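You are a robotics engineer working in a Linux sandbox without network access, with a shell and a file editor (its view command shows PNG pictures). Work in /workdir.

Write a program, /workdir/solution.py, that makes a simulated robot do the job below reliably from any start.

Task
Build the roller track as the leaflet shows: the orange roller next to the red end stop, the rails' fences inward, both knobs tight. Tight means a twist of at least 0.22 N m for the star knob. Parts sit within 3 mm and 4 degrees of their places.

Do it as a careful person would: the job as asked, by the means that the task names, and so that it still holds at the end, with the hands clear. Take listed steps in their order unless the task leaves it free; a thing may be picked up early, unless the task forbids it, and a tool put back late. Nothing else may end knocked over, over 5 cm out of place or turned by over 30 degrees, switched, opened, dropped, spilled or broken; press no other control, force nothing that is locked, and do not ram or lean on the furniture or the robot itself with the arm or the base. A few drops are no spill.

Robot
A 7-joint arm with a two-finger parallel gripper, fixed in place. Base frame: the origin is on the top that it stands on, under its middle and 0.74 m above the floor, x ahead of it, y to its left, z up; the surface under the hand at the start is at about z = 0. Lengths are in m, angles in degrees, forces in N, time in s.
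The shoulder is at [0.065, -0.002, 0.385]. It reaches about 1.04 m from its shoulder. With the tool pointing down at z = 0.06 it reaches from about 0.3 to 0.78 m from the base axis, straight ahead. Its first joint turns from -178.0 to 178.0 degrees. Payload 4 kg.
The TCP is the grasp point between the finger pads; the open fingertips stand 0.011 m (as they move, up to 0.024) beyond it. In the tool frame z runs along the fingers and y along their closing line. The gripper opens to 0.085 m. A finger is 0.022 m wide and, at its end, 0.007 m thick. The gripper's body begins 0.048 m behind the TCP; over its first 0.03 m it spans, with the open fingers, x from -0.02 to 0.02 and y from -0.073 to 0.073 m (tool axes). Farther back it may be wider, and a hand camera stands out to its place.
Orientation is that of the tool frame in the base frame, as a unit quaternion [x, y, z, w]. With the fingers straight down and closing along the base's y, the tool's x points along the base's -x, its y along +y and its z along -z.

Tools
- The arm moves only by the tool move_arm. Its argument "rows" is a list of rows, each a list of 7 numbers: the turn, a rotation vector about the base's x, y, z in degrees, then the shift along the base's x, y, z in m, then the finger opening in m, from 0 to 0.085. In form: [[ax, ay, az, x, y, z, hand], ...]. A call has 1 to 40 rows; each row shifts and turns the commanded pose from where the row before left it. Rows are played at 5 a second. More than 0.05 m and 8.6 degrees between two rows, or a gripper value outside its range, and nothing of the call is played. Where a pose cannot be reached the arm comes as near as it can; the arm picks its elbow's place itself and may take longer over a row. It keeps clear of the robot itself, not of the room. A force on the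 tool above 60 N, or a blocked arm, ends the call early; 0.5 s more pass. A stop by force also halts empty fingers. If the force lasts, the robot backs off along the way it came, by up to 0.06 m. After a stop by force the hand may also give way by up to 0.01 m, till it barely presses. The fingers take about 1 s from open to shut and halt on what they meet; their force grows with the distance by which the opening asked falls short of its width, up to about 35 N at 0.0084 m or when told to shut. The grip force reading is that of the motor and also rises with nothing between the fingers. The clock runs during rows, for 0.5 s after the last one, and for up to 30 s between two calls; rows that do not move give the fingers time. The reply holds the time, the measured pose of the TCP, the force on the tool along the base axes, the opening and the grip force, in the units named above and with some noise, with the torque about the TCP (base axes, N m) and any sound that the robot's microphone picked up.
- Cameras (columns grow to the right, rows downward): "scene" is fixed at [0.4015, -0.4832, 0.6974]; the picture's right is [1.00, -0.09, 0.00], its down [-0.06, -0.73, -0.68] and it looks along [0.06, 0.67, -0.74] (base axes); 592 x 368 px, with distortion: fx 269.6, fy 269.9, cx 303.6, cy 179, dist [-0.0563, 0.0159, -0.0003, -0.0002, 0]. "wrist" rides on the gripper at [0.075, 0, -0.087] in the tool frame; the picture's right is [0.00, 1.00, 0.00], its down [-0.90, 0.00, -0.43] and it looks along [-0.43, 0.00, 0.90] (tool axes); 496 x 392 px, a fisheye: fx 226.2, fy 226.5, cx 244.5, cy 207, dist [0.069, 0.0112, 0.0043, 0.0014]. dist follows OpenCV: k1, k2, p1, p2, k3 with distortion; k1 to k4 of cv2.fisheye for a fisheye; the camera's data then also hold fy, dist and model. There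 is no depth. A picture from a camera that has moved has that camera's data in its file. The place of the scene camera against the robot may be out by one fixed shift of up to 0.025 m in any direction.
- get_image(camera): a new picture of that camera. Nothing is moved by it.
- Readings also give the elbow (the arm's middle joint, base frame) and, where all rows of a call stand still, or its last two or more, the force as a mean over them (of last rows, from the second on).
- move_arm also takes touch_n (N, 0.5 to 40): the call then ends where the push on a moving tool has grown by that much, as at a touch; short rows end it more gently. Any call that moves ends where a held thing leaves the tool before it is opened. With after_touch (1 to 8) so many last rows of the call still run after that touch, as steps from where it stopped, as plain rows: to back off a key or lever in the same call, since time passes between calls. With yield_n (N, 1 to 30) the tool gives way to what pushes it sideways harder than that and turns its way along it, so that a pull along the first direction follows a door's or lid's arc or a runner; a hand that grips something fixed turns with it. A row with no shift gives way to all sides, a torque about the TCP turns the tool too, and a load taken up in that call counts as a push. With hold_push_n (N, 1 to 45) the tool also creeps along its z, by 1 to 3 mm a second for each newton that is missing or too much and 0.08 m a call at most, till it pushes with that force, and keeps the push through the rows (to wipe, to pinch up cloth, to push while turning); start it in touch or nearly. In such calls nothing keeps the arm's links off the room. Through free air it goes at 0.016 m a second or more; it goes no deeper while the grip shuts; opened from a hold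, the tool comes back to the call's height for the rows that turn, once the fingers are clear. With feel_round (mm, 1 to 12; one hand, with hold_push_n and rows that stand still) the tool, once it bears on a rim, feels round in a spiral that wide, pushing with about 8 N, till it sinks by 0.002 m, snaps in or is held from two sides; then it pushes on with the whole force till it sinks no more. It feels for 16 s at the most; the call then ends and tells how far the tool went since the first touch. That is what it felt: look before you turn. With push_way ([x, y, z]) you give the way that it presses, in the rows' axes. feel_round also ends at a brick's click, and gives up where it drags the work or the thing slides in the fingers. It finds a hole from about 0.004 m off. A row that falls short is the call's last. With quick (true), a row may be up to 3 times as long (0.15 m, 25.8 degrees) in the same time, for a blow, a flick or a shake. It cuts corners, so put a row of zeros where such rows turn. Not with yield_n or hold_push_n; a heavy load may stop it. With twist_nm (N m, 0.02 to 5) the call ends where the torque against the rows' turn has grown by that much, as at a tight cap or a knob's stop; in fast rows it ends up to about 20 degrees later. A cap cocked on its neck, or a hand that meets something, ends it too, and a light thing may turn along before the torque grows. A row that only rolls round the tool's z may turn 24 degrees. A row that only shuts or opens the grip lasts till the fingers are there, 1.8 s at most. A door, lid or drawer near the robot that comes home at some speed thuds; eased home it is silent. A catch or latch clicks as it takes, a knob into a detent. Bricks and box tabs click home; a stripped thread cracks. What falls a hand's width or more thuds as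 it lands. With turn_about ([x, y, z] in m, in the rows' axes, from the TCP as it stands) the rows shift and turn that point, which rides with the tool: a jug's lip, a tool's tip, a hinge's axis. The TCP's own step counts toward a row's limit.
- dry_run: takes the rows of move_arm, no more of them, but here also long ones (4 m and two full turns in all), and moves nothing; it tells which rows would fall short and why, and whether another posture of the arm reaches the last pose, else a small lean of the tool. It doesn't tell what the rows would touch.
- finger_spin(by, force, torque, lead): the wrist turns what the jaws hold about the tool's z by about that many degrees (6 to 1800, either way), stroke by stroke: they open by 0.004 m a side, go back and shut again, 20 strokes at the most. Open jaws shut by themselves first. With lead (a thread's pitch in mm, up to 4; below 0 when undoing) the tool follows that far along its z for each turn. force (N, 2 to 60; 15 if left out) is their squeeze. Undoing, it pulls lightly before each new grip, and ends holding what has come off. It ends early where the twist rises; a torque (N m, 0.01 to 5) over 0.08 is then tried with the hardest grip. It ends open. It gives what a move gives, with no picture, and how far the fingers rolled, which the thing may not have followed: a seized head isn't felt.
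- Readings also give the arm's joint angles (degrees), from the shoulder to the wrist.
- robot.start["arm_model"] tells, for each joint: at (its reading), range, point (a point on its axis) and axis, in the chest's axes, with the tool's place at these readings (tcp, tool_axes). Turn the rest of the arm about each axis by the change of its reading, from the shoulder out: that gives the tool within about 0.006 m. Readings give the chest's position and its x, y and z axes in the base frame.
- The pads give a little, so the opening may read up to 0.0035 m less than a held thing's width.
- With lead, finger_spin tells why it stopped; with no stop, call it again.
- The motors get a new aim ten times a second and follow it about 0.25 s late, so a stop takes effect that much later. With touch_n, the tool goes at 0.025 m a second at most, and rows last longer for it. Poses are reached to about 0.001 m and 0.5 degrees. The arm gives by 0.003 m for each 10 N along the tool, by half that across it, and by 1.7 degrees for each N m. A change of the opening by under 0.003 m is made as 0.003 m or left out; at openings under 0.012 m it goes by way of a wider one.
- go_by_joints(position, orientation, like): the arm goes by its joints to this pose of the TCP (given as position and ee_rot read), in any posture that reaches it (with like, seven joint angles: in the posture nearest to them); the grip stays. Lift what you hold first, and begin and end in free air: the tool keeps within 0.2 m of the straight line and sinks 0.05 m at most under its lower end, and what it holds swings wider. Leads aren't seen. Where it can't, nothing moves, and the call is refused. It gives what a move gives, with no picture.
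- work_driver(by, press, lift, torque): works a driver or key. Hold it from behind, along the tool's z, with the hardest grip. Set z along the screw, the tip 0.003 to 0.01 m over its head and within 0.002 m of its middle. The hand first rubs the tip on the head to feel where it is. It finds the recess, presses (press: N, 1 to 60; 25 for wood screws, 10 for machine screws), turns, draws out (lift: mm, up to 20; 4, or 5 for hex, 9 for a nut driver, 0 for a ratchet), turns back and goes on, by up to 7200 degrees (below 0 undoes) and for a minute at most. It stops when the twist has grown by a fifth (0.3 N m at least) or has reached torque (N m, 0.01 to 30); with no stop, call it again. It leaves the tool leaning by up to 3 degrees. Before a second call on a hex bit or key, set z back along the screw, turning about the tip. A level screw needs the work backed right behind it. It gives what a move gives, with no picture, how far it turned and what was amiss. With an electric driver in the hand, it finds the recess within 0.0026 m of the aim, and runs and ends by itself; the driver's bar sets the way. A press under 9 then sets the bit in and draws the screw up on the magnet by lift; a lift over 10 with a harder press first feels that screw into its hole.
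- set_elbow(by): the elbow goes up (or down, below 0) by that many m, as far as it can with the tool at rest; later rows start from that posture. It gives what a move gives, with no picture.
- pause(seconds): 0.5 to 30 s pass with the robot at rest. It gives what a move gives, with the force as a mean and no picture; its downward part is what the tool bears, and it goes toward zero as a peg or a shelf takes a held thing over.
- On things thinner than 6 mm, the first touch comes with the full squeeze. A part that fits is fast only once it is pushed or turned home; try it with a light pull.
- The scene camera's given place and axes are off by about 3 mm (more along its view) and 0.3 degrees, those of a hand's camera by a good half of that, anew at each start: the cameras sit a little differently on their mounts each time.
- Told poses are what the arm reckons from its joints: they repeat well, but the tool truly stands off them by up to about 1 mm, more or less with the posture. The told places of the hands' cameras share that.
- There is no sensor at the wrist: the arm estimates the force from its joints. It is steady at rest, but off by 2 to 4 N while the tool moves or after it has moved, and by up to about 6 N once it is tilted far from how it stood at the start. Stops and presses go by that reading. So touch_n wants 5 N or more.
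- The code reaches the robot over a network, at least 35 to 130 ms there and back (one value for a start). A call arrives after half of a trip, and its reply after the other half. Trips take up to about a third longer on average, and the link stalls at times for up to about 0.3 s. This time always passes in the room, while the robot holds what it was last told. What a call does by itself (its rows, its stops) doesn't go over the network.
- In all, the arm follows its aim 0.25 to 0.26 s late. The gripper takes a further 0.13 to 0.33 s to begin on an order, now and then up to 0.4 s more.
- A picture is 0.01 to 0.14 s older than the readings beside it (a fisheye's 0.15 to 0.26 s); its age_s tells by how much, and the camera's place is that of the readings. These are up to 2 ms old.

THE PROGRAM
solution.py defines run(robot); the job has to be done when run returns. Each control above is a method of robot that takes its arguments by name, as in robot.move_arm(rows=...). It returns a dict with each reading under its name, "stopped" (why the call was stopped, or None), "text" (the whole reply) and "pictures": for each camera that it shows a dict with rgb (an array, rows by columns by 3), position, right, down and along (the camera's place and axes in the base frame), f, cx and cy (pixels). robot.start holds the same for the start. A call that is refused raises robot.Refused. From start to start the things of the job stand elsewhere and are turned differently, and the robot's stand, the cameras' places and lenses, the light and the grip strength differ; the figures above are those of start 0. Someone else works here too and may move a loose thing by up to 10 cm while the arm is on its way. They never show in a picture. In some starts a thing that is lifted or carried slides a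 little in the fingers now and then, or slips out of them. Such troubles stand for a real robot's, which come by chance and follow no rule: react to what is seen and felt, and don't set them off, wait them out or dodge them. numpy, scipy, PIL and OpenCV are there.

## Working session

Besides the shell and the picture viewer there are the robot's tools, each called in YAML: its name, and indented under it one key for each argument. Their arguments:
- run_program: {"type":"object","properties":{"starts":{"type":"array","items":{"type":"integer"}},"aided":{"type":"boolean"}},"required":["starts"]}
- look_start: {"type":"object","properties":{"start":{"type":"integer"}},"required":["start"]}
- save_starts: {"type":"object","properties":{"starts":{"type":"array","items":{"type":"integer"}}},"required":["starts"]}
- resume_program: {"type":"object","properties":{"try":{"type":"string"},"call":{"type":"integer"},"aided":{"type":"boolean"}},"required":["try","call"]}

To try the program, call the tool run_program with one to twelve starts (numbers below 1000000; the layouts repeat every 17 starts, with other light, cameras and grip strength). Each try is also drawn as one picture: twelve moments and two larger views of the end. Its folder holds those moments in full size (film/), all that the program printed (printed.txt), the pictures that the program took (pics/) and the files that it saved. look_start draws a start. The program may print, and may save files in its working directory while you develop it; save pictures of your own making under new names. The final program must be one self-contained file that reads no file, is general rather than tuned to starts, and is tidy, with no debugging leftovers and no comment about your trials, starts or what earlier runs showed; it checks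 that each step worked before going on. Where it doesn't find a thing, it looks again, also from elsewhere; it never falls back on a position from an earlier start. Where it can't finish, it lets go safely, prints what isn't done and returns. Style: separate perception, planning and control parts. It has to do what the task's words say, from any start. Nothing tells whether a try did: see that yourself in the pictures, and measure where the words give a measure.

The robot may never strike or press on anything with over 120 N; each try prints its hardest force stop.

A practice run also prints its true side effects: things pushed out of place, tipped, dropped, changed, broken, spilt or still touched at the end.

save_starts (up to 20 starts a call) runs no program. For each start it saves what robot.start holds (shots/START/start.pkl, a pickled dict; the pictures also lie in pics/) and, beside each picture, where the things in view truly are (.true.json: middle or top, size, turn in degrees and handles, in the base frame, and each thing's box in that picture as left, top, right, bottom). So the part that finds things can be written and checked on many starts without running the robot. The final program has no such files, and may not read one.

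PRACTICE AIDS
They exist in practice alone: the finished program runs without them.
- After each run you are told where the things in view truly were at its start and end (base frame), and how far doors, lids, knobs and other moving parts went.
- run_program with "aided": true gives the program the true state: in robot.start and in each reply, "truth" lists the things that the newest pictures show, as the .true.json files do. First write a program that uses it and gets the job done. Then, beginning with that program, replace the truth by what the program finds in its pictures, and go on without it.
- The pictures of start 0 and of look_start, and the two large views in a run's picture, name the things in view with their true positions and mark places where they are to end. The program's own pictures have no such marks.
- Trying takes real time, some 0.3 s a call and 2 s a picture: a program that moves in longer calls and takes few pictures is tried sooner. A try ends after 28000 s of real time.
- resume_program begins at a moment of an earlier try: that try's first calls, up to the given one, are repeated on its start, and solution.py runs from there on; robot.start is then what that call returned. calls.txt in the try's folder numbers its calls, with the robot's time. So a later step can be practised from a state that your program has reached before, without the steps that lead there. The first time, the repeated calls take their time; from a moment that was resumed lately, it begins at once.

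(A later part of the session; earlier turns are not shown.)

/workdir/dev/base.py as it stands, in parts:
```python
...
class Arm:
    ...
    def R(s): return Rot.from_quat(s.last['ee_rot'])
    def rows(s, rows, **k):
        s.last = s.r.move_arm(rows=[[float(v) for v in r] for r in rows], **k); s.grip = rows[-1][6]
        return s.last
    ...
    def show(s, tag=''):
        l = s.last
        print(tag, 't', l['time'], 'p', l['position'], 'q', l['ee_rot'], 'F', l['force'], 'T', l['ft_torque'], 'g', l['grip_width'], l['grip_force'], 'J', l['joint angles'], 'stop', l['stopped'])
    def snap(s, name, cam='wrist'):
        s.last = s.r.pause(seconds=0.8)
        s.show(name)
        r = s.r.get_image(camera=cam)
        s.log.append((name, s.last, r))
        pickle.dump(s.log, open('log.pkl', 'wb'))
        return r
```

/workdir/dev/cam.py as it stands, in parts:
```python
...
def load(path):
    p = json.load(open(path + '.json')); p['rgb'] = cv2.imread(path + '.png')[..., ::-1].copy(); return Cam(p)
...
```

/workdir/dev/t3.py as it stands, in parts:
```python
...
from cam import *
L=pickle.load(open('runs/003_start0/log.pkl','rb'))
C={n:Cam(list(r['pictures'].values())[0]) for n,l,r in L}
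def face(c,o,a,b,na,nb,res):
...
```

run_program:
  starts: [0]
  aided: true

```text
start 0: the program ran to its end; ended at 98 s after 96 calls; force stops 0; side effects: track knob0 is still touched; picture: runs/004_start0/film.png
truly, at the start (base frame, m): steel roller middle [0.33, 0.637, 0.019], turned -90.0 degrees; steel roller middle [0.33, 0.413, 0.019], turned -90.0 degrees; steel roller middle [0.33, 0.525, 0.019], turned -90.0 degrees; steel roller middle [0.33, 0.469, 0.019], turned -90.0 degrees; brake roller middle [0.33, 0.581, 0.019], turned -90.0 degrees; guide rail middle [0.282, -0.014, 0.013], turned -3.0 degrees; guide rail middle [0.39, -0.123, 0.013], turned 0.0 degrees; star knob middle [0.414, -0.284, 0.02], turned 42.0 degrees; star knob middle [0.331, -0.224, 0.02], turned -117.0 degrees; track frame middle [0.33, 0.2, 0.039], turned -90.0 degrees
truly, at the end (base frame, m): steel roller middle [0.33, 0.637, 0.019], turned -90.0 degrees; steel roller middle [0.331, 0.32, 0.038], turned -90.0 degrees; steel roller middle [0.33, 0.525, 0.019], turned -90.0 degrees; steel roller middle [0.33, 0.469, 0.019], turned -90.0 degrees; brake roller middle [0.33, 0.581, 0.019], turned -90.0 degrees; guide rail middle [0.282, -0.014, 0.013], turned -3.0 degrees; guide rail middle [0.43, 0.2, 0.059], turned -90.0 degrees; star knob middle [0.432, 0.2, 0.082], turned 60.0 degrees; star knob middle [0.331, -0.224, 0.02], turned -117.0 degrees; track frame middle [0.33, 0.2, 0.039], turned -90.0 degrees; leaflet middle [0.636, 0.245, 0.133], turned -86.0 degrees
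6, 0.001, -0.001] F [1.0, -0.6, -3.4] T [0.18, 0.15, 0.11] g 0.0029 29.7 J [60.7, 50.9, 46.4, 116.5, -60.0, 40.4, -64.3] stop stopped in row 1: the force on the tool changed by as much as was asked; the commanded pose now lies on the row's line, as far along as the tool got
rin t 70.3 p [0.4105, 0.201, 0.0949] q [0.708, -0.706, 0.001, -0.001] F [1.0, -0.7, -3.3] T [0.2, 0.14, 0.12] g 0.0029 30.2 J [60.7, 50.9, 46.4, 116.5, -60.0, 40.4, -64.3] stop None
open t 71.6 p [0.4106, 0.201, 0.0949] q [0.708, -0.706, 0.001, -0.001] F [1.0, -0.7, -2.0] T [0.2, 0.14, 0.11] g 0.0247 0.0 J [60.7, 50.9, 46.4, 116.5, -60.0, 40.4, -64.3] stop None
rout t 73.7 p [0.4115, 0.1992, 0.1293] q [0.708, -0.706, 0.001, -0.001] F [-0.4, 0.9, -1.1] T [-0.15, -0.1, -0.05] g 0.0247 0.1 J [62.9, 47.0, 50.5, 115.9, -54.2, 44.0, -68.4] stop None
kpre t 81.6 p [0.4132, -0.2842, 0.0801] q [0.988, -0.156, 0.001, 0.001] F [-0.6, 0.4, 0.5] T [0.01, -0.08, -0.05] g 0.0499 0.0 J [-22.2, 49.5, 25.5, 106.3, -37.3, 32.6, 54.0] stop None
 t 83.5 p [0.4145, -0.2841, 0.0483] q [0.988, -0.156, 0.001, 0.001] F [0.6, 1.1, 1.4] T [-0.15, 0.03, 0.01] g 0.0499 0.1 J [-24.0, 53.1, 22.4, 105.9, -39.3, 28.7, 55.5] stop None
shut t 85.4 p [0.4143, -0.2842, 0.0484] q [0.988, -0.156, 0.001, 0.001] F [0.6, 1.0, 1.7] T [-0.14, 0.06, 0.01] g 0.0325 34.9 J [-24.0, 53.1, 22.4, 105.9, -39.2, 28.7, 55.6] stop None
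kgrip t 86.8 p [0.4143, -0.2842, 0.0484] q [0.988, -0.156, 0.001, 0.001] F [0.5, 1.0, 1.7] T [-0.15, 0.05, 0.02] g 0.0325 34.7 J [-24.0, 53.1, 22.4, 105.9, -39.3, 28.7, 55.6] stop None
klift t 89.4 p [0.4136, -0.2838, 0.16] q [0.988, -0.156, 0.0, -0.002] F [-1.8, 0.7, -1.4] T [-0.11, -0.29, -0.01] g 0.0325 34.5 J [-17.8, 41.0, 32.2, 104.6, -30.8, 43.5, 48.7] stop None
khover dp [-0.4 -0.2 -0.3] dr [ 0.34 -0.23 -0.11] t 94.2 F [-0.9, 1.6, -0.8]
khover t 95.6 p [0.4316, 0.2, 0.1196] q [1.0, -0.001, 0.001, -0.002] F [-0.9, 1.7, -0.8] T [-0.2, -0.13, 0.19] g 0.0325 34.7 J [46.5, 42.3, 27.0, 112.2, -34.2, 33.2, 3.6] stop None
down t 97.0 p [0.4323, 0.2, 0.1113] q [1.0, 0.0, 0.002, -0.002] F [0.3, 1.7, -1.0] T [-0.23, -0.13, 0.07] g 0.0325 34.3 J [45.8, 43.3, 26.0, 112.3, -34.8, 31.9, 4.1] stop stopped in row 1: the force on the tool changed by as much as was asked; the commanded pose now lies on the row's line, as far along as the tool got
kon t 98.3 p [0.4322, 0.2001, 0.1114] q [1.0, 0.0, 0.002, -0.002] F [0.0, 1.6, -0.8] T [-0.22, -0.11, 0.07] g 0.0325 34.5 J [45.8, 43.3, 26.0, 112.3, -34.8, 32.0, 4.1] stop None
```

```bash
cd /workdir; cut -c1-170 runs/004_start0/printed.txt | head -62 | sed 's/J \[.*//' ; tail -12 runs/004_start0/calls.txt; cat > dev/logm.py <<'EOF'
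import pickle,cv2,numpy as np,sys
# logm.py run cols scale names...
L=pickle.load(open(sys.argv[1]+'/log.pkl','rb')); cols=int(sys.argv[2]); sc=float(sys.argv[3]); ims=[]
for n,l,r in L:
    if len(sys.argv)>4 and n not in sys.argv[4:]: continue
    i=cv2.resize(list(r['pictures'].values())[0]['rgb'],(int(496*sc),int(392*sc)),interpolation=cv2.INTER_CUBIC if sc>1 else cv2.INTER_AREA); cv2.putText(i,n,(3,14),0,0.6,(0,255,0),1); ims.append(i)
while len(ims)%cols: ims.append(ims[0]*0)
cv2.imwrite('m1.png',np.vstack([np.hstack(ims[r:r+cols]) for r in range(0,len(ims),cols)])[...,::-1])
EOF
python3 dev/logm.py runs/004_start0 4 1 grip lift hover2 in rpre rgrip rhover rin rout kgrip khover kon
```

```text
arrive dp [0.5 1.7 0.7] dr [-0.46  0.23  0.11] t 6.1 F [0.8, 2.3, -1.1]
zero dp [0.1 1.4 0.2] dr [-0.34  0.11  0.11] t 6.8 F [0.6, 1.5, -1.2]
zero dp [0.1 1.4 0.3] dr [-0.34  0.11  0.11] t 7.6 F [0.6, 1.8, -1.1]
zero dp [0.1 1.4 0.2] dr [-0.34  0.11  0.11] t 8.4 F [0.6, 1.8, -1.2]
fix dp [-0.5 -0.4  0.1] dr [0.23 0.11 0.23] t 9.2 F [-0.2, 0.4, -1.6]
fix dp [0.  0.  0.2] dr [-0.23 -0.23 -0.34] t 9.9 F [-1.9, -0.7, -1.1]
fix dp [0.7 0.2 0.6] dr [-0.11 -0.34  0.23] t 10.7 F [-0.9, -0.1, -0.3]
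fix dp [-0.1  0.5 -0.8] dr [-0.    0.23  0.23] t 11.5 F [-0.5, -0.7, 0.5]
pause dp [-0.1  0.4 -0.7] dr [-0.    0.23  0.23] t 12.6 F [-0.6, -0.6, 0.5]
x+.3 dp [-0.1  0.4 -0.7] dr [-0.    0.23  0.23] t 13.3 F [-0.5, -0.6, 0.5]
x+.3 dp [-0.1  0.4 -0.7] dr [-0.    0.23  0.23] t 14.1 F [-0.5, -0.8, 0.4]
x+.3 dp [ 1.   0.3 -0.7] dr [-0.11  0.23  0.23] t 14.9 F [-0.9, -0.6, 0.2]
x+.3 dp [ 1.   0.3 -0.6] dr [-0.11  0.23  0.23] t 15.7 F [-0.8, -0.6, 0.1]
x+.3 dp [ 1.   0.4 -0.6] dr [-0.    0.23  0.23] t 16.4 F [-1.0, -0.6, 0.2]
rz+.15 dp [ 1.   0.3 -0.6] dr [-0.11  0.23  0.23] t 17.2 F [-1.0, -0.7, 0.3]
rz+.15 dp [ 1.   0.3 -0.6] dr [-0.11  0.23  0.23] t 18.0 F [-0.9, -0.7, 0.3]
rz+.15 dp [ 1.   0.3 -0.6] dr [-0.11  0.23  0.23] t 18.8 F [-0.9, -0.6, 0.2]
rz+.15 dp [ 1.   0.3 -0.6] dr [-0.11  0.23  0.23] t 19.6 F [-0.9, -0.8, 0.2]
rz+.15 dp [ 1.   0.4 -0.7] dr [-0.11  0.23  0.69] t 20.5 F [-0.2, -0.9, -0.1]
low dp [0.3 0.  0.1] dr [ 0.34  0.34 -0.11] t 21.5 F [-0.5, 1.2, 0.1]
low dp [ 0.6 -0.5  0.2] dr [-0.34 -0.23 -0.11] t 22.2 F [-0.3, -0.6, -0.5]
pre t 23.6 p [0.3302, 0.4127, 0.05] q [1.0, -0.001, 0.002, 0.003] F [-0.4, -0.5, -0.6] T [0.04, -0.09, 0.05] g 0.0484 0.0 
low dp [-0.9 -0.6 -0.1] dr [ 0.11 -0.23 -0.11] t 25.1 F [-0.1, 0.1, -0.9]
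 t 25.1 p [0.3291, 0.4124, 0.0299] q [1.0, -0.001, 0.002, -0.001] F [-0.1, 0.1, -0.9] T [-0.05, -0.03, 0.07] g 0.0484 0.0 
shut t 26.6 p [0.3296, 0.4134, 0.0302] q [1.0, 0.003, -0.001, -0.003] F [-1.2, 2.4, -0.8] T [-0.02, -0.19, 0.01] g 0.0296 35.1 
grip t 28.0 p [0.3296, 0.4133, 0.0302] q [1.0, 0.003, -0.001, -0.003] F [-1.5, 2.9, -0.6] T [-0.01, -0.18, 0.0] g 0.0296 34.7 
lift t 30.6 p [0.3304, 0.4121, 0.1099] q [1.0, 0.001, 0.002, 0.001] F [-1.3, -0.3, -3.7] T [0.08, -0.11, 0.01] g 0.0296 34.9 
hover dp [-0.4  0.2  0. ] dr [-0.11 -0.46  0.34] t 33.5 F [0.5, 0.2, -2.2]
hover t 34.9 p [0.3295, 0.3202, 0.0853] q [1.0, 0.003, 0.004, 0.001] F [0.4, 0.4, -2.2] T [-0.01, 0.01, -0.06] g 0.0296 34.9 
hover dp [-0.7  0.  -0.7] dr [ 0.11 -0.23  0.34] t 36.5 F [-1.4, -0.1, -4.4]
hover2 t 37.9 p [0.3296, 0.3201, 0.0666] q [1.0, 0.003, 0.002, -0.001] F [-1.3, 0.0, -4.3] T [0.05, -0.17, 0.05] g 0.0296 34.6 
down t 39.6 p [0.3296, 0.3206, 0.0492] q [1.0, -0.002, -0.003, -0.001] F [-0.2, 0.2, -4.3] T [0.07, -0.01, 0.09] g 0.0296 34.6 
time: 39.6
position: [0.3296, 0.3206, 0.0492]
ee_rot: [1.0, -0.002, -0.003, -0.001]
force: [-0.2, 0.2, -4.3]
ft_torque: [0.07, -0.01, 0.09]
grip_width: 0.0296
grip_force: 34.6
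joint angles: [64.8, 51.3, 22.2, 112.7, -45.1, 25.1, -8.4]
elbow: [0.2059, 0.2961, 0.646]
joints allow a turn about the tool's z of: [190.0, -290.0]
chest position: [-0.0001, 0.0001, 0.3847]
chest axes: [[1.0, 0.0, 0.0], [0.0, 1.0, 0.0], [0.0, 0.0, 1.0]]
stopped in row 1: the force on the tool changed by as much as was asked; the commanded pose now lies on the row's line, as far along as the tool got
in t 41.0 p [0.3296, 0.3206, 0.0494] q [1.0, -0.002, -0.003, -0.001] F [-0.4, 0.1, -4.2] T [0.03, 0.01, 0.08] g 0.0296 35.0 
open t 42.2 p [0.3306, 0.3207, 0.0495] q [1.0, -0.002, -0.003, -0.001] F [-0.4, 0.2, -2.4] T [-0.01, -0.03, -0.04] g 0.0447 0.3 
out t 44.6 p [0.3288, 0.3195, 0.1192] q [1.0, 0.003, 0.002, 0.002] F [0.2, 1.1, -1.8] T [-0.25, 0.09, -0.01] g 0.0447 0.0 
rail dp [ 0.1 -0.6 -0.3] dr [ 0.23 -0.34 -0.11] t 50.4 F [-0.1, 1.4, 0.0]
rpre t 51.7 p [0.39, -0.1409, 0.0597] q [1.0, -0.001, 0.003, -0.002] F [-0.1, 1.2, 0.0] T [-0.17, -0.13, 0.02] g 0.0247 0.0 
rail dp [0.3 0.6 0.2] dr [-0.23 -0.23 -0.  ] t 53.5 F [0.6, 1.0, 1.2]
 t 53.5 p [0.3903, -0.1399, 0.0312] q [1.0, 0.0, 0.002, 0.002] F [0.6, 1.0, 1.2] T [-0.11, 0.1, -0.04] g 0.0247 0.1 
shut t 54.9 p [0.3903, -0.1402, 0.0312] q [1.0, 0.001, 0.002, 0.002] F [0.3, 0.1, 1.5] T [-0.01, 0.51, 0.03] g 0.0029 30.1 
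rgrip t 56.3 p [0.3903, -0.1403, 0.0312] q [1.0, 0.001, 0.002, 0.002] F [-1.0, -0.8, 0.8] T [0.02, -0.14, -0.11] g 0.0029 29.8 
rlift t 58.9 p [0.39, -0.1411, 0.1403] q [1.0, -0.001, -0.002, 0.001] F [-1.1, 0.9, -2.4] T [-0.24, -0.23, -0.06] g 0.0029 30.5 
rhover dp [0.1 0.2 0. ] dr [ 0.24 -0.24 -0.4 ] t 63.5 F [1.5, 1.4, -2.3]
rhover t 64.9 p [0.4116, 0.2002, 0.1051] q [-0.705, 0.71, 0.0, 0.003] F [1.3, 1.2, -2.3] T [-0.17, 0.11, 0.09] g 0.0029 30.8 
rhover dp [-1.   0.8  0.9] dr [-0.32 -0.16  0.16] t 66.5 F [1.8, 0.2, -3.5]
rhover2 t 67.9 p [0.4106, 0.201, 0.0965] q [0.708, -0.706, 0.003, 0.001] F [1.6, 0.7, -3.2] T [-0.01, 0.19, 0.02] g 0.0029 30.4 
down t 69.0 p [0.4105, 0.2009, 0.0947] q [0.708, -0.706, 0.001, -0.001] F [1.0, -0.6, -3.4] T [0.18, 0.15, 0.11] g 0.0029 29.7 
rin t 70.3 p [0.4105, 0.201, 0.0949] q [0.708, -0.706, 0.001, -0.001] F [1.0, -0.7, -3.3] T [0.2, 0.14, 0.12] g 0.0029 30.2 
open t 71.6 p [0.4106, 0.201, 0.0949] q [0.708, -0.706, 0.001, -0.001] F [1.0, -0.7, -2.0] T [0.2, 0.14, 0.11] g 0.0247 0.0 
85 86.9 s get_image
86 88.0 s move_arm
87 89.4 s pause
88 89.5 s get_image
89 92.7 s move_arm
90 93.5 s move_arm
91 94.2 s move_arm
92 95.6 s pause
93 95.7 s get_image
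94 97.0 s move_arm
95 98.3 s pause
96 98.4 s get_image
```

View /workdir/m1.png

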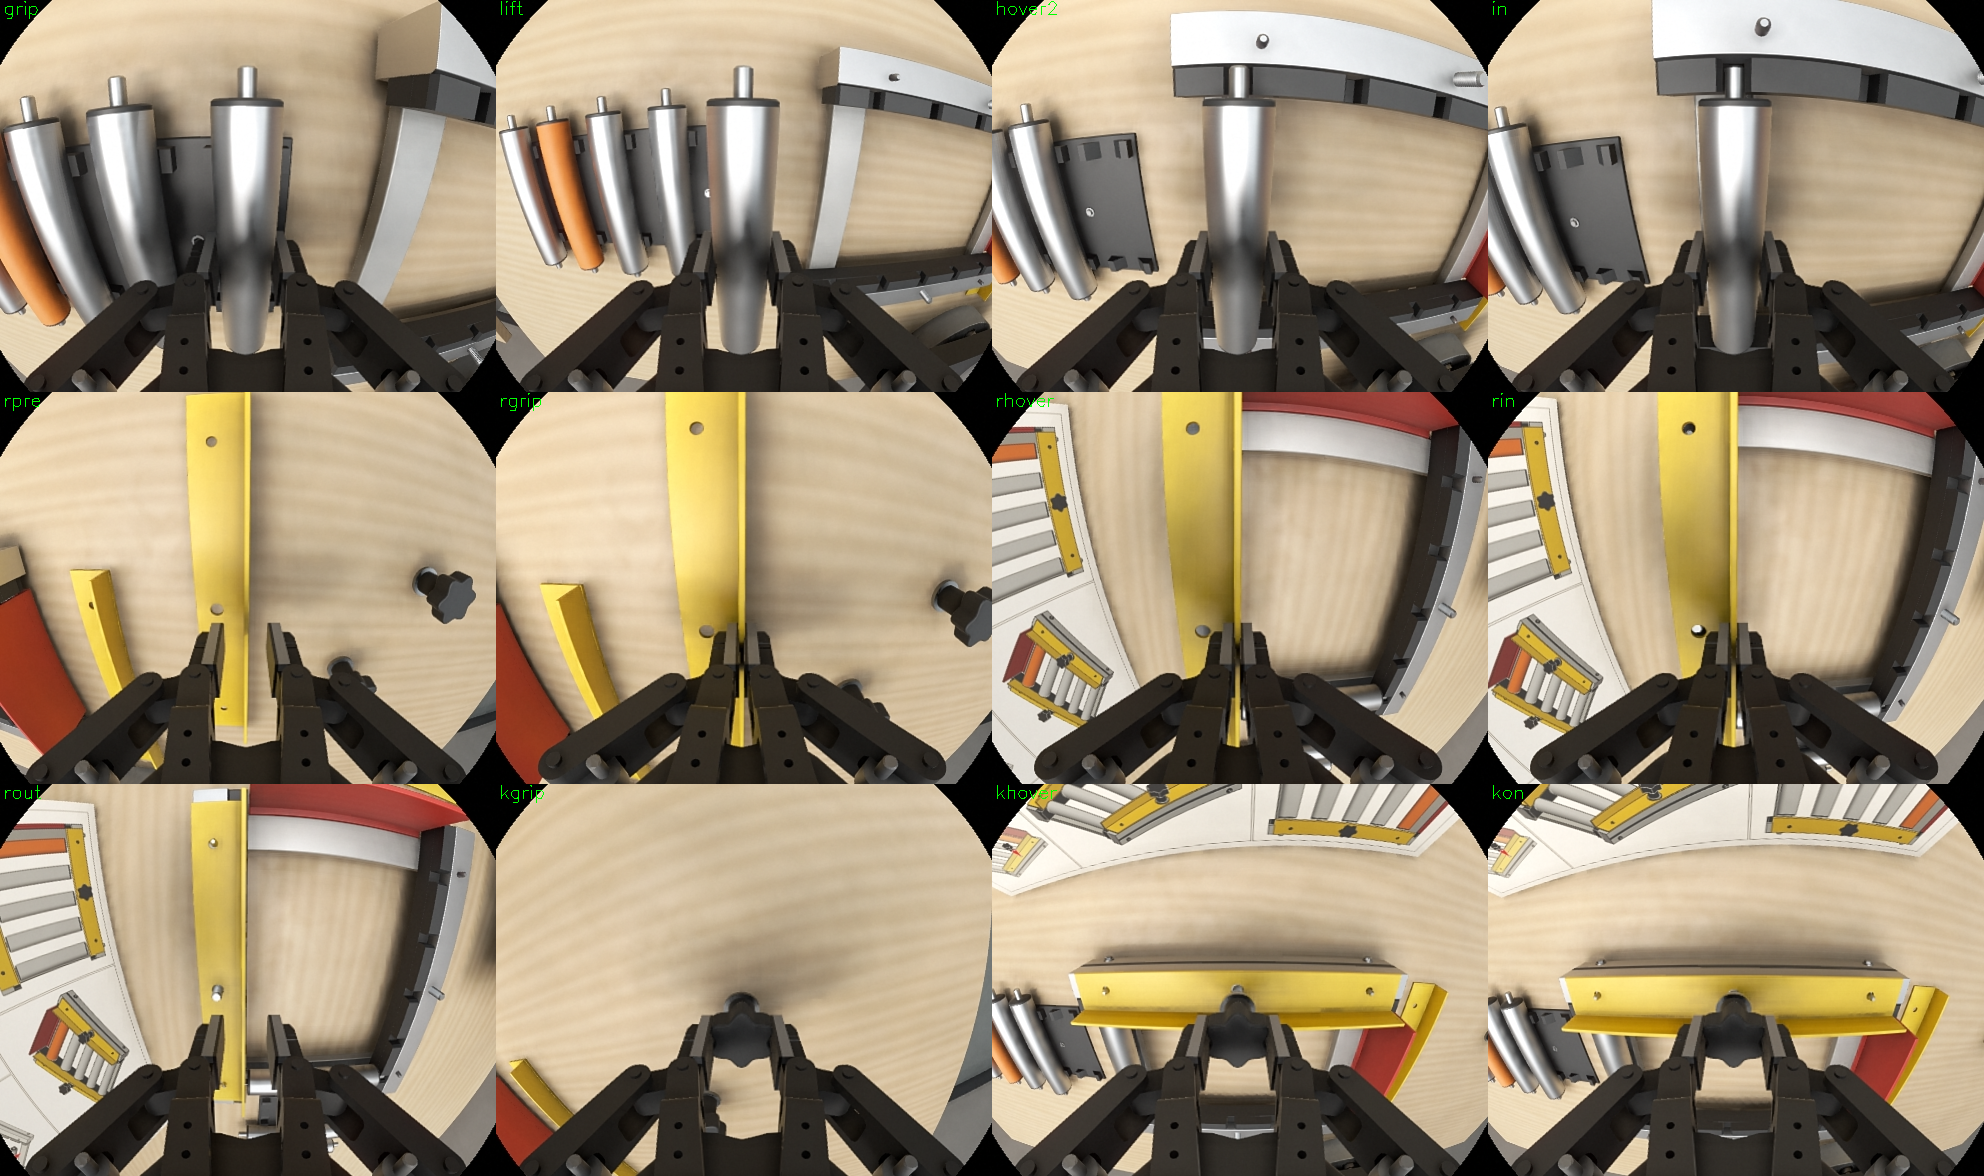

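```bash
cd /workdir; cat dev/base.py > solution.py; cat >> solution.py <<'EOF'

def run(robot):
    a = Arm(robot); a.grip = 0.0
    a.last = robot.pause(seconds=0.5); a.show()
    def sh(t):
        l = a.last; print(t, l['time'], l['position'], 'yaw', round(a.R.as_euler('xyz', degrees=True)[2], 1), 'F', l['force'], 'T', l['ft_torque'], l['grip_width'], l['grip_force'], l['stopped'], [x for x in l['text'].split('\n')[13:]], [(t['centre'], t['yaw']) for t in l.get('truth', []) if 'knob' in t['name']])
    a.rows([[0]*7]*3, hold_push_n=6); sh('push')
    for i in range(4):
        a.rows([[0,0,-10,0,0,0,0]]*3, hold_push_n=6); sh('turn')
    a.snap('t1')
    a.rows([[0]*6+[0.046]]); sh('open')
    r = a.snap('t2'); print(r['truth'])
    a.rows([[0,0,20,0,0,0,0.046]]*6); sh('back')
    a.rows([[0]*7]); sh('shut')
    for i in range(4):
        a.last = robot.finger_spin(by=720, force=15, torque=0.3, lead=1.25); sh('spin'); print(a.last['text'])
        r = a.snap('s%d' % i); print([(t['centre'], t['yaw']) for t in r['truth'] if 'knob' in t['name']])
EOF
```

```text
(no output)
```

resume_program:
  try: "runs/004_start0"
  call: 96
  aided: true

```text
start 0: the program ran to its end; ended at 314 s after 25 calls; force stops 0; side effects: none; picture: runs/005_start0/film.png
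truly, at the start (base frame, m): steel roller middle [0.33, 0.637, 0.019], turned -90.0 degrees; steel roller middle [0.33, 0.413, 0.019], turned -90.0 degrees; steel roller middle [0.33, 0.525, 0.019], turned -90.0 degrees; steel roller middle [0.33, 0.469, 0.019], turned -90.0 degrees; brake roller middle [0.33, 0.581, 0.019], turned -90.0 degrees; guide rail middle [0.282, -0.014, 0.013], turned -3.0 degrees; guide rail middle [0.39, -0.123, 0.013], turned 0.0 degrees; star knob middle [0.414, -0.284, 0.02], turned 42.0 degrees; star knob middle [0.331, -0.224, 0.02], turned -117.0 degrees; track frame middle [0.33, 0.2, 0.039], turned -90.0 degrees
truly, at the end (base frame, m): steel roller middle [0.33, 0.637, 0.019], turned -90.0 degrees; steel roller middle [0.331, 0.321, 0.038], turned -90.0 degrees; steel roller middle [0.33, 0.525, 0.019], turned -90.0 degrees; steel roller middle [0.33, 0.469, 0.019], turned -90.0 degrees; brake roller middle [0.33, 0.581, 0.019], turned -90.0 degrees; guide rail middle [0.282, -0.014, 0.013], turned -3.0 degrees; guide rail middle [0.43, 0.2, 0.059], turned -90.0 degrees; star knob middle [0.433, 0.2, 0.068], turned 27.0 degrees; star knob middle [0.331, -0.224, 0.02], turned -117.0 degrees; track frame middle [0.33, 0.2, 0.039], turned -90.0 degrees; leaflet middle [0.636, 0.245, 0.133], turned -86.0 degrees
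.4]
elbow: [0.2431, 0.2759, 0.6449]
chest position: [-0.0001, 0.0001, 0.3847]
chest axes: [[1.0, 0.0, 0.0], [0.0, 1.0, 0.0], [0.0, 0.0, 1.0]]
fingers rolled: 720.0
strokes: 5
s1 t 229.2 p [0.4349, 0.2006, 0.1009] q [0.003, 1.0, 0.0, -0.005] F [-1.1, 1.1, 0.1] T [-0.13, -0.09, 0.07] g 0.0481 0.1 J [57.7, 51.2, 45.9, 111.5, -55.2, 43.3, -158.4] stop None
[([0.433, 0.2, 0.071], -60.0), ([0.331, -0.224, 0.02], -117.0)]
spin 298.6 [0.4344, 0.1995, 0.1006] yaw -29.1 F [-1.3, 0.8, -0.9] T [-0.04, -0.2, 0.06] 0.0484 0.0 the twist at the wrist rose to the torque asked for ['strokes: 6', 'stopped: the twist at the wrist rose to the torque asked for'] [([0.433, 0.2, 0.068], 30.0), ([0.331, -0.224, 0.02], -117.0)]
time: 298.6
position: [0.4344, 0.1995, 0.1006]
ee_rot: [0.968, -0.251, -0.004, -0.004]
force: [-1.3, 0.8, -0.9]
mean force: [-1.39, 0.84, -1.07]
ft_torque: [-0.04, -0.2, 0.06]
grip_width: 0.0484
grip_force: 0.0
joint angles: [33.6, 43.0, 9.0, 111.3, -15.1, 27.0, -42.6]
elbow: [0.303, 0.155, 0.6921]
chest position: [-0.0001, 0.0001, 0.3847]
chest axes: [[1.0, 0.0, 0.0], [0.0, 1.0, 0.0], [0.0, 0.0, 1.0]]
fingers rolled: 616.0
strokes: 6
stopped: the twist at the wrist rose to the torque asked for
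s2 t 300.0 p [0.4344, 0.1995, 0.1006] q [0.968, -0.251, -0.005, -0.003] F [-1.4, 0.8, -1.0] T [-0.04, -0.21, 0.07] g 0.0484 0.0 J [33.6, 43.0, 9.0, 111.3, -15.1, 27.0, -42.6] stop None
[([0.433, 0.2, 0.068], 30.0), ([0.331, -0.224, 0.02], -117.0)]
spin 312.5 [0.4344, 0.1996, 0.1005] yaw -31.8 F [-0.6, -0.4, -2.5] T [0.1, -0.09, 0.02] 0.0484 0.1 the twist at the wrist rose to the torque asked for ['strokes: 2', 'stopped: the twist at the wrist rose to the torque asked for'] [([0.433, 0.2, 0.068], 27.0), ([0.331, -0.224, 0.02], -117.0)]
time: 312.5
position: [0.4344, 0.1996, 0.1005]
ee_rot: [0.962, -0.274, -0.006, -0.002]
force: [-0.6, -0.4, -2.5]
mean force: [-0.45, -0.37, -2.55]
ft_torque: [0.1, -0.09, 0.02]
grip_width: 0.0484
grip_force: 0.1
joint angles: [34.2, 43.2, 9.9, 111.0, -16.1, 27.5, -44.5]
elbow: [0.302, 0.1582, 0.6911]
chest position: [-0.0001, 0.0001, 0.3847]
chest axes: [[1.0, 0.0, 0.0], [0.0, 1.0, 0.0], [0.0, 0.0, 1.0]]
fingers rolled: 1.0
strokes: 2
stopped: the twist at the wrist rose to the torque asked for
s3 t 313.9 p [0.4344, 0.1996, 0.1005] q [0.961, -0.275, -0.006, -0.002] F [-0.5, -0.4, -2.5] T [0.1, -0.09, 0.03] g 0.0484 0.0 J [34.2, 43.2, 9.9, 111.0, -16.1, 27.5, -44.5] stop None
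[([0.433, 0.2, 0.068], 27.0), ([0.331, -0.224, 0.02], -117.0)]
```

```bash
cd /workdir; grep -aE '^(push|turn|open|back|shut|spin|\[\(|fingers|strokes| t)' runs/005_start0/printed.txt | cut -c1-260; python3 dev/logm.py runs/005_start0 3 1.3 t1 t2 s3
```

```text
 t 99.5 p [0.432, 0.2004, 0.1115] q [1.0, 0.0, 0.002, -0.002] F [-0.1, 1.7, -0.8] T [-0.22, -0.11, 0.07] g 0.0325 35.0 J [45.8, 43.3, 26.0, 112.3, -34.8, 32.0, 4.1] stop None
push 100.7 [0.4332, 0.2001, 0.1052] yaw -0.1 F [2.8, 0.0, 0.9] T [-0.2, -0.09, 0.13] 0.0325 35.0 None [] [([0.433, 0.2, 0.076], 60.0), ([0.331, -0.224, 0.02], -117.0)]
turn 102.0 [0.4333, 0.2003, 0.1051] yaw -29.9 F [2.8, 0.9, 5.0] T [-0.36, 0.02, 0.0] 0.0325 34.6 None [] [([0.433, 0.2, 0.076], 30.0), ([0.331, -0.224, 0.02], -117.0)]
turn 103.4 [0.4334, 0.2005, 0.105] yaw -59.8 F [4.0, -0.2, 3.4] T [-0.18, 0.04, 0.06] 0.0325 35.4 None [] [([0.433, 0.2, 0.076], 0.0), ([0.331, -0.224, 0.02], -117.0)]
turn 104.8 [0.4334, 0.2006, 0.105] yaw -89.8 F [4.6, 2.5, 4.6] T [-0.21, -0.02, 0.08] 0.0325 34.8 None [] [([0.433, 0.2, 0.076], -30.0), ([0.331, -0.224, 0.02], -117.0)]
turn 106.1 [0.4336, 0.2006, 0.1049] yaw -120.0 F [3.6, 1.9, 2.8] T [-0.23, -0.04, 0.01] 0.0325 35.3 None [] [([0.433, 0.2, 0.076], -60.0), ([0.331, -0.224, 0.02], -117.0)]
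open 109.1 [0.4335, 0.2006, 0.1048] yaw -120.1 F [0.2, 0.5, -1.0] T [-0.2, 0.01, -0.02] 0.046 0.0 None [] [([0.433, 0.2, 0.076], -60.0), ([0.331, -0.224, 0.02], -117.0)]
back 112.6 [0.4322, 0.1997, 0.1029] yaw 0.3 F [0.1, -0.3, -2.0] T [0.1, 0.18, 0.02] 0.046 0.0 None [] [([0.433, 0.2, 0.076], -60.0), ([0.331, -0.224, 0.02], -117.0)]
shut 114.0 [0.4323, 0.1994, 0.1031] yaw -0.0 F [-0.2, -0.7, 1.2] T [-0.01, 0.13, 0.05] 0.0325 34.6 None [] [([0.433, 0.2, 0.076], -60.0), ([0.331, -0.224, 0.02], -117.0)]
spin 164.9 [0.4336, 0.2007, 0.1027] yaw 179.9 F [0.3, 0.1, -2.2] T [-0.06, 0.0, -0.03] 0.0481 0.0 None ['strokes: 5'] [([0.433, 0.2, 0.073], -60.0), ([0.331, -0.224, 0.02], -117.0)]
fingers rolled: 720.0
strokes: 5
[([0.433, 0.2, 0.073], -60.0), ([0.331, -0.224, 0.02], -117.0)]
spin 227.8 [0.4349, 0.2005, 0.1009] yaw 179.7 F [-1.0, 1.1, 0.1] T [-0.14, -0.08, 0.06] 0.0481 0.1 None ['strokes: 5'] [([0.433, 0.2, 0.071], -60.0), ([0.331, -0.224, 0.02], -117.0)]
fingers rolled: 720.0
strokes: 5
[([0.433, 0.2, 0.071], -60.0), ([0.331, -0.224, 0.02], -117.0)]
spin 298.6 [0.4344, 0.1995, 0.1006] yaw -29.1 F [-1.3, 0.8, -0.9] T [-0.04, -0.2, 0.06] 0.0484 0.0 the twist at the wrist rose to the torque asked for ['strokes: 6', 'stopped: the twist at the wrist rose to the torque asked for'] [([0.433, 0.2, 0.068], 30.0), 
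fingers rolled: 616.0
strokes: 6
[([0.433, 0.2, 0.068], 30.0), ([0.331, -0.224, 0.02], -117.0)]
spin 312.5 [0.4344, 0.1996, 0.1005] yaw -31.8 F [-0.6, -0.4, -2.5] T [0.1, -0.09, 0.02] 0.0484 0.1 the twist at the wrist rose to the torque asked for ['strokes: 2', 'stopped: the twist at the wrist rose to the torque asked for'] [([0.433, 0.2, 0.068], 27.0), 
fingers rolled: 1.0
strokes: 2
[([0.433, 0.2, 0.068], 27.0), ([0.331, -0.224, 0.02], -117.0)]
```

View /workdir/m1.png

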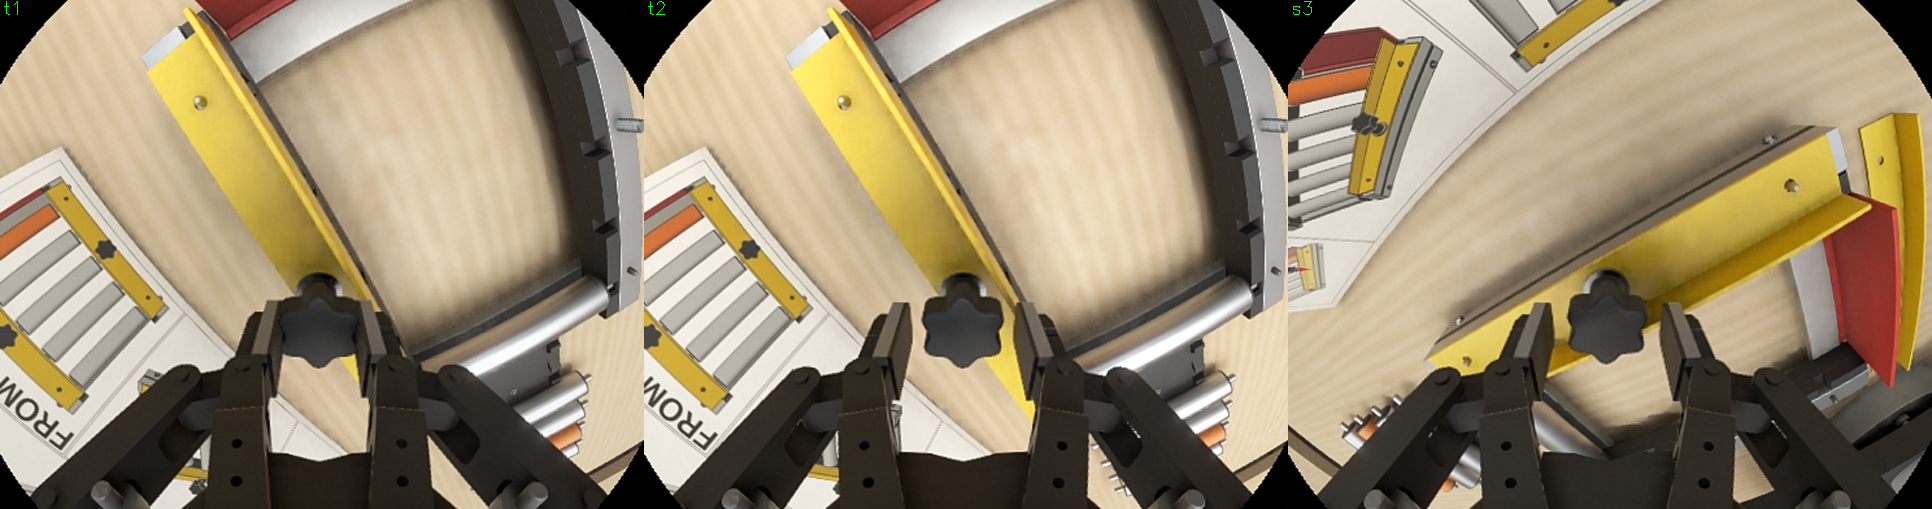

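```bash
cd /workdir; tail -8 runs/005_start0/calls.txt; cat dev/base.py > solution.py; cat >> solution.py <<'EOF'

def run(robot):
    a = Arm(robot); a.grip = 0.0
    a.last = robot.pause(seconds=0.5); a.show()
    def sh(t):
        l = a.last; print(t, l['time'], l['position'], 'yaw', round(a.R.as_euler('xyz', degrees=True)[2], 1), 'F', l['force'], 'T', l['ft_torque'], l['grip_width'], l['grip_force'], l['stopped'], [x for x in l['text'].split('\n')[14:]], [(t['centre'], t['yaw']) for t in l.get('truth', []) if 'knob' in t['name']][:1])
    a.rows([[0]*7]); sh('shut')
    for i in range(10):
        a.rows([[0,0,3,0,0,0,0]]); sh('undo')
    for i in range(36):
        a.rows([[0,0,-2.5,0,0,0,0]]); sh('turn')
EOF
```

```text
114 229.2 s pause
115 229.2 s get_image
116 298.6 s finger_spin
117 300.0 s pause
118 300.0 s get_image
119 312.5 s finger_spin
120 313.9 s pause
121 314.0 s get_image
```

resume_program:
  try: "runs/005_start0"
  call: 121
  aided: true

```text
start 0: the program ran to its end; ended at 354 s after 48 calls; force stops 0; side effects: track knob0 is still touched; picture: runs/006_start0/film.png
truly, at the start (base frame, m): steel roller middle [0.33, 0.637, 0.019], turned -90.0 degrees; steel roller middle [0.33, 0.413, 0.019], turned -90.0 degrees; steel roller middle [0.33, 0.525, 0.019], turned -90.0 degrees; steel roller middle [0.33, 0.469, 0.019], turned -90.0 degrees; brake roller middle [0.33, 0.581, 0.019], turned -90.0 degrees; guide rail middle [0.282, -0.014, 0.013], turned -3.0 degrees; guide rail middle [0.39, -0.123, 0.013], turned 0.0 degrees; star knob middle [0.414, -0.284, 0.02], turned 42.0 degrees; star knob middle [0.331, -0.224, 0.02], turned -117.0 degrees; track frame middle [0.33, 0.2, 0.039], turned -90.0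 degrees
truly, at the end (base frame, m): steel roller middle [0.33, 0.637, 0.019], turned -90.0 degrees; steel roller middle [0.331, 0.32, 0.038], turned -90.0 degrees; steel roller middle [0.33, 0.525, 0.019], turned -90.0 degrees; steel roller middle [0.33, 0.469, 0.019], turned -90.0 degrees; brake roller middle [0.33, 0.581, 0.019], turned -90.0 degrees; guide rail middle [0.282, -0.014, 0.013], turned -3.0 degrees; guide rail middle [0.43, 0.2, 0.059], turned -90.0 degrees; star knob middle [0.433, 0.199, 0.068], turned 13.0 degrees; star knob middle [0.331, -0.224, 0.02], turned -117.0 degrees; track frame middle [0.33, 0.2, 0.039], turned -90.0 degrees; leaflet middle [0.636, 0.245, 0.133], turned -86.0 degrees
37, 0.1989, 0.1001] yaw -47.6 F [1.2, -4.2, -0.6] T [0.07, 0.17, 1.29] 0.0335 34.6 None [] [([0.433, 0.199, 0.068], 17.0)]
turn 341.4 [0.4337, 0.199, 0.1001] yaw -49.8 F [-0.4, -3.5, 0.3] T [0.06, -0.22, 1.1] 0.0335 34.4 None [] [([0.433, 0.199, 0.068], 15.0)]
turn 342.1 [0.4334, 0.1992, 0.1001] yaw -52.6 F [0.7, -4.1, -1.4] T [0.12, 0.23, 1.0] 0.0343 35.0 None [] [([0.433, 0.199, 0.068], 15.0)]
turn 342.9 [0.4336, 0.199, 0.1001] yaw -55.1 F [1.1, -4.8, -0.8] T [0.21, 0.44, 1.04] 0.0348 34.6 None [] [([0.433, 0.199, 0.068], 15.0)]
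turn 343.7 [0.4337, 0.1988, 0.1001] yaw -57.6 F [-0.3, -4.6, -0.3] T [0.17, -0.13, 0.97] 0.0356 35.0 None [] [([0.433, 0.199, 0.068], 15.0)]
turn 344.4 [0.4335, 0.1991, 0.1] yaw -60.1 F [0.3, -3.1, -1.4] T [-0.05, 0.5, 1.0] 0.0359 34.0 None [] [([0.433, 0.199, 0.068], 14.0)]
turn 345.2 [0.4335, 0.1991, 0.1001] yaw -62.8 F [0.2, -3.0, -0.9] T [-0.02, 0.11, 0.96] 0.0364 34.3 None [] [([0.433, 0.199, 0.068], 14.0)]
turn 346.0 [0.4335, 0.1991, 0.1001] yaw -65.6 F [-2.0, -3.8, -0.8] T [0.09, -0.23, 0.83] 0.0369 34.4 None [] [([0.433, 0.199, 0.068], 14.0)]
turn 346.8 [0.4333, 0.1994, 0.1002] yaw -68.0 F [-1.0, -1.5, -1.0] T [-0.06, 0.36, 0.78] 0.0369 35.1 None [] [([0.433, 0.199, 0.068], 14.0)]
turn 347.6 [0.4335, 0.1988, 0.1002] yaw -70.8 F [-2.8, -1.6, -1.0] T [-0.21, -0.07, 0.74] 0.0372 35.3 None [] [([0.433, 0.199, 0.068], 14.0)]
turn 348.3 [0.4336, 0.1987, 0.1003] yaw -73.4 F [-4.0, -1.7, -0.4] T [-0.23, 0.05, 0.73] 0.0372 34.8 None [] [([0.433, 0.199, 0.068], 14.0)]
turn 349.1 [0.4335, 0.1986, 0.1003] yaw -75.8 F [-3.4, -1.8, -0.9] T [-0.25, -0.08, 0.74] 0.0372 35.0 None [] [([0.433, 0.199, 0.068], 13.0)]
turn 349.9 [0.4335, 0.1986, 0.1004] yaw -78.4 F [-3.8, -1.1, -1.7] T [-0.3, -0.17, 0.72] 0.0372 34.3 None [] [([0.433, 0.199, 0.068], 13.0)]
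turn 350.7 [0.4334, 0.1985, 0.1005] yaw -81.0 F [-2.9, -1.3, -0.5] T [-0.2, -0.05, 0.57] 0.0372 34.2 None [] [([0.433, 0.199, 0.068], 13.0)]
turn 351.4 [0.4334, 0.1986, 0.1006] yaw -83.5 F [-2.9, -1.5, 0.1] T [-0.3, 0.22, 0.57] 0.0372 35.0 None [] [([0.433, 0.199, 0.068], 13.0)]
turn 352.2 [0.4334, 0.1987, 0.1009] yaw -86.4 F [-3.0, -2.4, 0.2] T [-0.04, 0.07, 0.43] 0.0369 34.3 None [] [([0.433, 0.199, 0.068], 13.0)]
turn 353.0 [0.4334, 0.199, 0.101] yaw -88.9 F [-2.5, -2.2, -0.3] T [-0.1, 0.12, 0.39] 0.0364 34.5 None [] [([0.433, 0.199, 0.068], 13.0)]
turn 353.8 [0.4334, 0.1994, 0.1012] yaw -91.5 F [-3.4, 0.5, -1.2] T [-0.13, -0.05, 0.31] 0.0359 34.8 None [] [([0.433, 0.199, 0.068], 13.0)]
```

```bash
cd /workdir; head -32 runs/006_start0/printed.txt | cut -c1-170; cat shots/0/pics/000_wrist.json; echo; for i in 1 2 3 4 5; do cat shots/$i/pics/000_wrist.json; echo; done
```

```text
 t 315.0 p [0.4341, 0.1996, 0.1005] q [0.961, -0.275, -0.006, -0.002] F [-0.6, -0.5, -2.5] T [0.1, -0.1, 0.03] g 0.0484 0.0 J [34.2, 43.2, 9.9, 111.0, -16.1, 27.5, -44.5]
shut 316.9 [0.4341, 0.1996, 0.1005] yaw -32.2 F [-1.7, 0.8, -1.7] T [0.43, -0.35, 0.28] 0.0325 35.0 None [] [([0.433, 0.2, 0.068], 27.0)]
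undo 317.7 [0.4341, 0.1996, 0.1005] yaw -29.9 F [-1.8, 2.1, -1.2] T [0.57, -0.13, -0.26] 0.0328 34.5 None [] [([0.433, 0.2, 0.068], 29.0)]
undo 318.5 [0.4341, 0.1996, 0.1005] yaw -26.7 F [0.8, 3.1, 0.4] T [-0.6, 0.05, -0.23] 0.0328 34.9 None [] [([0.433, 0.2, 0.068], 32.0)]
undo 319.2 [0.4341, 0.1996, 0.1004] yaw -23.7 F [-2.1, -0.3, 1.1] T [0.52, -0.2, -0.43] 0.0328 34.3 None [] [([0.433, 0.2, 0.068], 35.0)]
undo 320.0 [0.4342, 0.1996, 0.1004] yaw -20.6 F [-0.1, -0.1, 1.2] T [-0.44, -0.09, -0.35] 0.0328 35.0 None [] [([0.433, 0.2, 0.068], 39.0)]
undo 320.8 [0.4342, 0.1996, 0.1003] yaw -17.5 F [1.4, -0.2, 1.4] T [-0.49, 0.28, -0.34] 0.0325 35.1 None [] [([0.433, 0.2, 0.068], 42.0)]
undo 321.6 [0.4342, 0.1996, 0.1003] yaw -14.2 F [-0.6, 3.5, -0.9] T [-0.06, -0.26, 0.26] 0.0325 34.6 None [] [([0.433, 0.2, 0.068], 45.0)]
undo 322.4 [0.4342, 0.1997, 0.1003] yaw -11.1 F [1.4, -0.2, 1.8] T [0.3, 0.47, -0.24] 0.0325 35.0 None [] [([0.433, 0.2, 0.068], 49.0)]
undo 323.1 [0.4342, 0.1997, 0.1003] yaw -8.3 F [-1.1, 2.5, -1.2] T [0.29, -0.04, -0.1] 0.0325 35.3 None [] [([0.433, 0.2, 0.068], 52.0)]
undo 323.9 [0.4342, 0.1997, 0.1003] yaw -5.0 F [0.3, 0.6, 0.5] T [-0.53, -0.09, -0.12] 0.0325 34.7 None [] [([0.433, 0.2, 0.069], 55.0)]
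undo 324.7 [0.4342, 0.1997, 0.1003] yaw -2.2 F [1.1, 1.4, -2.2] T [-0.5, -0.01, 0.01] 0.0325 35.1 None [] [([0.433, 0.2, 0.069], 58.0)]
turn 325.4 [0.4342, 0.1997, 0.1003] yaw -4.2 F [0.5, 2.4, -2.1] T [-0.28, 0.0, 0.12] 0.0325 35.2 None [] [([0.433, 0.2, 0.069], 55.0)]
turn 326.2 [0.4342, 0.1997, 0.1003] yaw -6.9 F [-0.6, 2.3, -2.4] T [-0.59, -0.29, 0.26] 0.0325 35.1 None [] [([0.433, 0.2, 0.068], 53.0)]
turn 327.0 [0.4342, 0.1997, 0.1002] yaw -9.4 F [-1.7, 1.6, -2.1] T [0.29, -0.18, 0.03] 0.0325 34.9 None [] [([0.433, 0.2, 0.068], 50.0)]
turn 327.8 [0.4342, 0.1997, 0.1002] yaw -11.7 F [-2.4, 2.5, -1.3] T [0.2, -0.25, 0.22] 0.0325 34.8 None [] [([0.433, 0.2, 0.068], 48.0)]
turn 328.6 [0.4342, 0.1997, 0.1002] yaw -14.3 F [-0.3, 0.9, 1.0] T [-0.08, 0.26, 0.03] 0.0325 35.0 None [] [([0.433, 0.2, 0.068], 46.0)]
turn 329.3 [0.4342, 0.1997, 0.1002] yaw -16.7 F [-1.1, 1.6, -0.6] T [0.37, -0.25, 0.26] 0.0325 34.9 None [] [([0.433, 0.2, 0.068], 44.0)]
turn 330.1 [0.4342, 0.1997, 0.1002] yaw -19.0 F [-0.8, -0.2, 1.9] T [-0.01, 0.1, -0.04] 0.0325 34.9 None [] [([0.433, 0.2, 0.068], 41.0)]
turn 330.9 [0.4341, 0.1996, 0.1002] yaw -21.3 F [-0.6, 0.9, 0.8] T [-0.66, 0.04, 0.39] 0.0325 34.9 None [] [([0.433, 0.2, 0.068], 39.0)]
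turn 331.7 [0.4341, 0.1996, 0.1001] yaw -23.5 F [0.7, 1.2, -0.1] T [-0.47, -0.46, 0.64] 0.0325 35.1 None [] [([0.433, 0.2, 0.068], 37.0)]
turn 332.4 [0.4341, 0.1996, 0.1001] yaw -26.2 F [0.5, 0.8, 0.0] T [-0.56, 0.26, 0.38] 0.0325 34.9 None [] [([0.433, 0.2, 0.068], 35.0)]
turn 333.2 [0.4342, 0.1996, 0.1001] yaw -28.6 F [-0.5, 0.1, 0.2] T [0.19, -0.52, 0.78] 0.0325 35.1 None [] [([0.433, 0.2, 0.068], 32.0)]
turn 334.2 [0.434, 0.1996, 0.1001] yaw -30.9 F [2.4, 0.0, -0.3] T [-0.32, 0.09, 0.66] 0.0328 35.0 None [] [([0.433, 0.2, 0.068], 30.0)]
turn 335.0 [0.434, 0.1996, 0.1001] yaw -33.2 F [-1.0, 0.3, 2.8] T [-0.05, 0.3, 0.83] 0.0328 34.4 None [] [([0.433, 0.2, 0.068], 28.0)]
turn 336.6 [0.4338, 0.1993, 0.1001] yaw -35.9 F [-0.2, 0.9, -2.3] T [-0.13, -0.54, 0.75] 0.0328 34.9 None [] [([0.433, 0.2, 0.068], 26.0)]
turn 337.4 [0.4337, 0.1991, 0.1002] yaw -38.1 F [-2.2, -1.1, -0.4] T [-0.02, -0.22, 0.96] 0.0328 35.1 None [] [([0.433, 0.199, 0.068], 24.0)]
turn 338.1 [0.4337, 0.1991, 0.1002] yaw -40.2 F [0.8, -3.4, -4.1] T [0.11, -0.43, 0.91] 0.0333 34.5 None [] [([0.433, 0.199, 0.068], 22.0)]
turn 338.9 [0.4337, 0.199, 0.1003] yaw -42.6 F [2.8, -4.5, -3.7] T [0.16, 0.03, 0.99] 0.0333 34.5 None [] [([0.433, 0.199, 0.068], 20.0)]
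turn 339.7 [0.4337, 0.199, 0.1003] yaw -45.0 F [0.1, -4.2, -1.4] T [0.17, -0.16, 1.02] 0.0333 34.6 None [] [([0.433, 0.199, 0.068], 18.0)]
turn 340.6 [0.4337, 0.1989, 0.1001] yaw -47.6 F [1.2, -4.2, -0.6] T [0.07, 0.17, 1.29] 0.0335 34.6 None [] [([0.433, 0.199, 0.068], 17.0)]
turn 341.4 [0.4337, 0.199, 0.1001] yaw -49.8 F [-0.4, -3.5, 0.3] T [0.06, -0.22, 1.1] 0.0335 34.4 None [] [([0.433, 0.199, 0.068], 15.0)]
{"position": [0.1211, 0.4852, 0.3709], "right": [0.0027, 1.0, 0.0017], "down": [0.9012, -0.0031, 0.4335], "along": [0.4335, 0.0004, -0.9012], "f": 226.2, "cx": 244.5, "cy": 207.0, "fy": 226.5, "dist": [0.069, 0.0112, 0.0043, 0.0014], "model": "fisheye", "age_s": 0.239}
{"position": [0.2416, 0.342, 0.3464], "right": [0.0006, 1.0, -0.0001], "down": [0.9031, -0.0005, 0.4296], "along": [0.4296, -0.0004, -0.9031], "f": 226.2, "cx": 244.5, "cy": 207.0, "fy": 226.5, "dist": [0.069, 0.0112, 0.0043, 0.0014], "model": "fisheye", "age_s": 0.254}
{"position": [0.2246, 0.4113, 0.4005], "right": [0.0022, 1.0, 0.0018], "down": [0.9032, -0.0027, 0.4292], "along": [0.4292, 0.0007, -0.9032], "f": 226.2, "cx": 244.5, "cy": 207.0, "fy": 226.5, "dist": [0.069, 0.0112, 0.0043, 0.0014], "model": "fisheye", "age_s": 0.189}
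{"position": [0.0178, 0.4484, 0.3769], "right": [-0.0011, 1.0, -0.0011], "down": [0.9027, 0.0015, 0.4304], "along": [0.4304, -0.0005, -0.9027], "f": 226.2, "cx": 244.5, "cy": 207.0, "fy": 226.5, "dist": [0.069, 0.0112, 0.0043, 0.0014], "model": "fisheye", "age_s": 0.203}
{"position": [0.0422, 0.4446, 0.3916], "right": [0.002, 1.0, -0.0004], "down": [0.9029, -0.0017, 0.4299], "along": [0.4299, -0.0012, -0.9029], "f": 226.2, "cx": 244.5, "cy": 207.0, "fy": 226.5, "dist": [0.069, 0.0112, 0.0043, 0.0014], "model": "fisheye", "age_s": 0.215}
{"position": [0.3731, 0.2119, 0.3951], "right": [0.0002, 1.0, 0.0008], "down": [0.9026, -0.0005, 0.4305], "along": [0.4305, 0.0007, -0.9026], "f": 226.2, "cx": 244.5, "cy": 207.0, "fy": 226.5, "dist": [0.069, 0.0112, 0.0043, 0.0014], "model": "fisheye", "age_s": 0.214}
```

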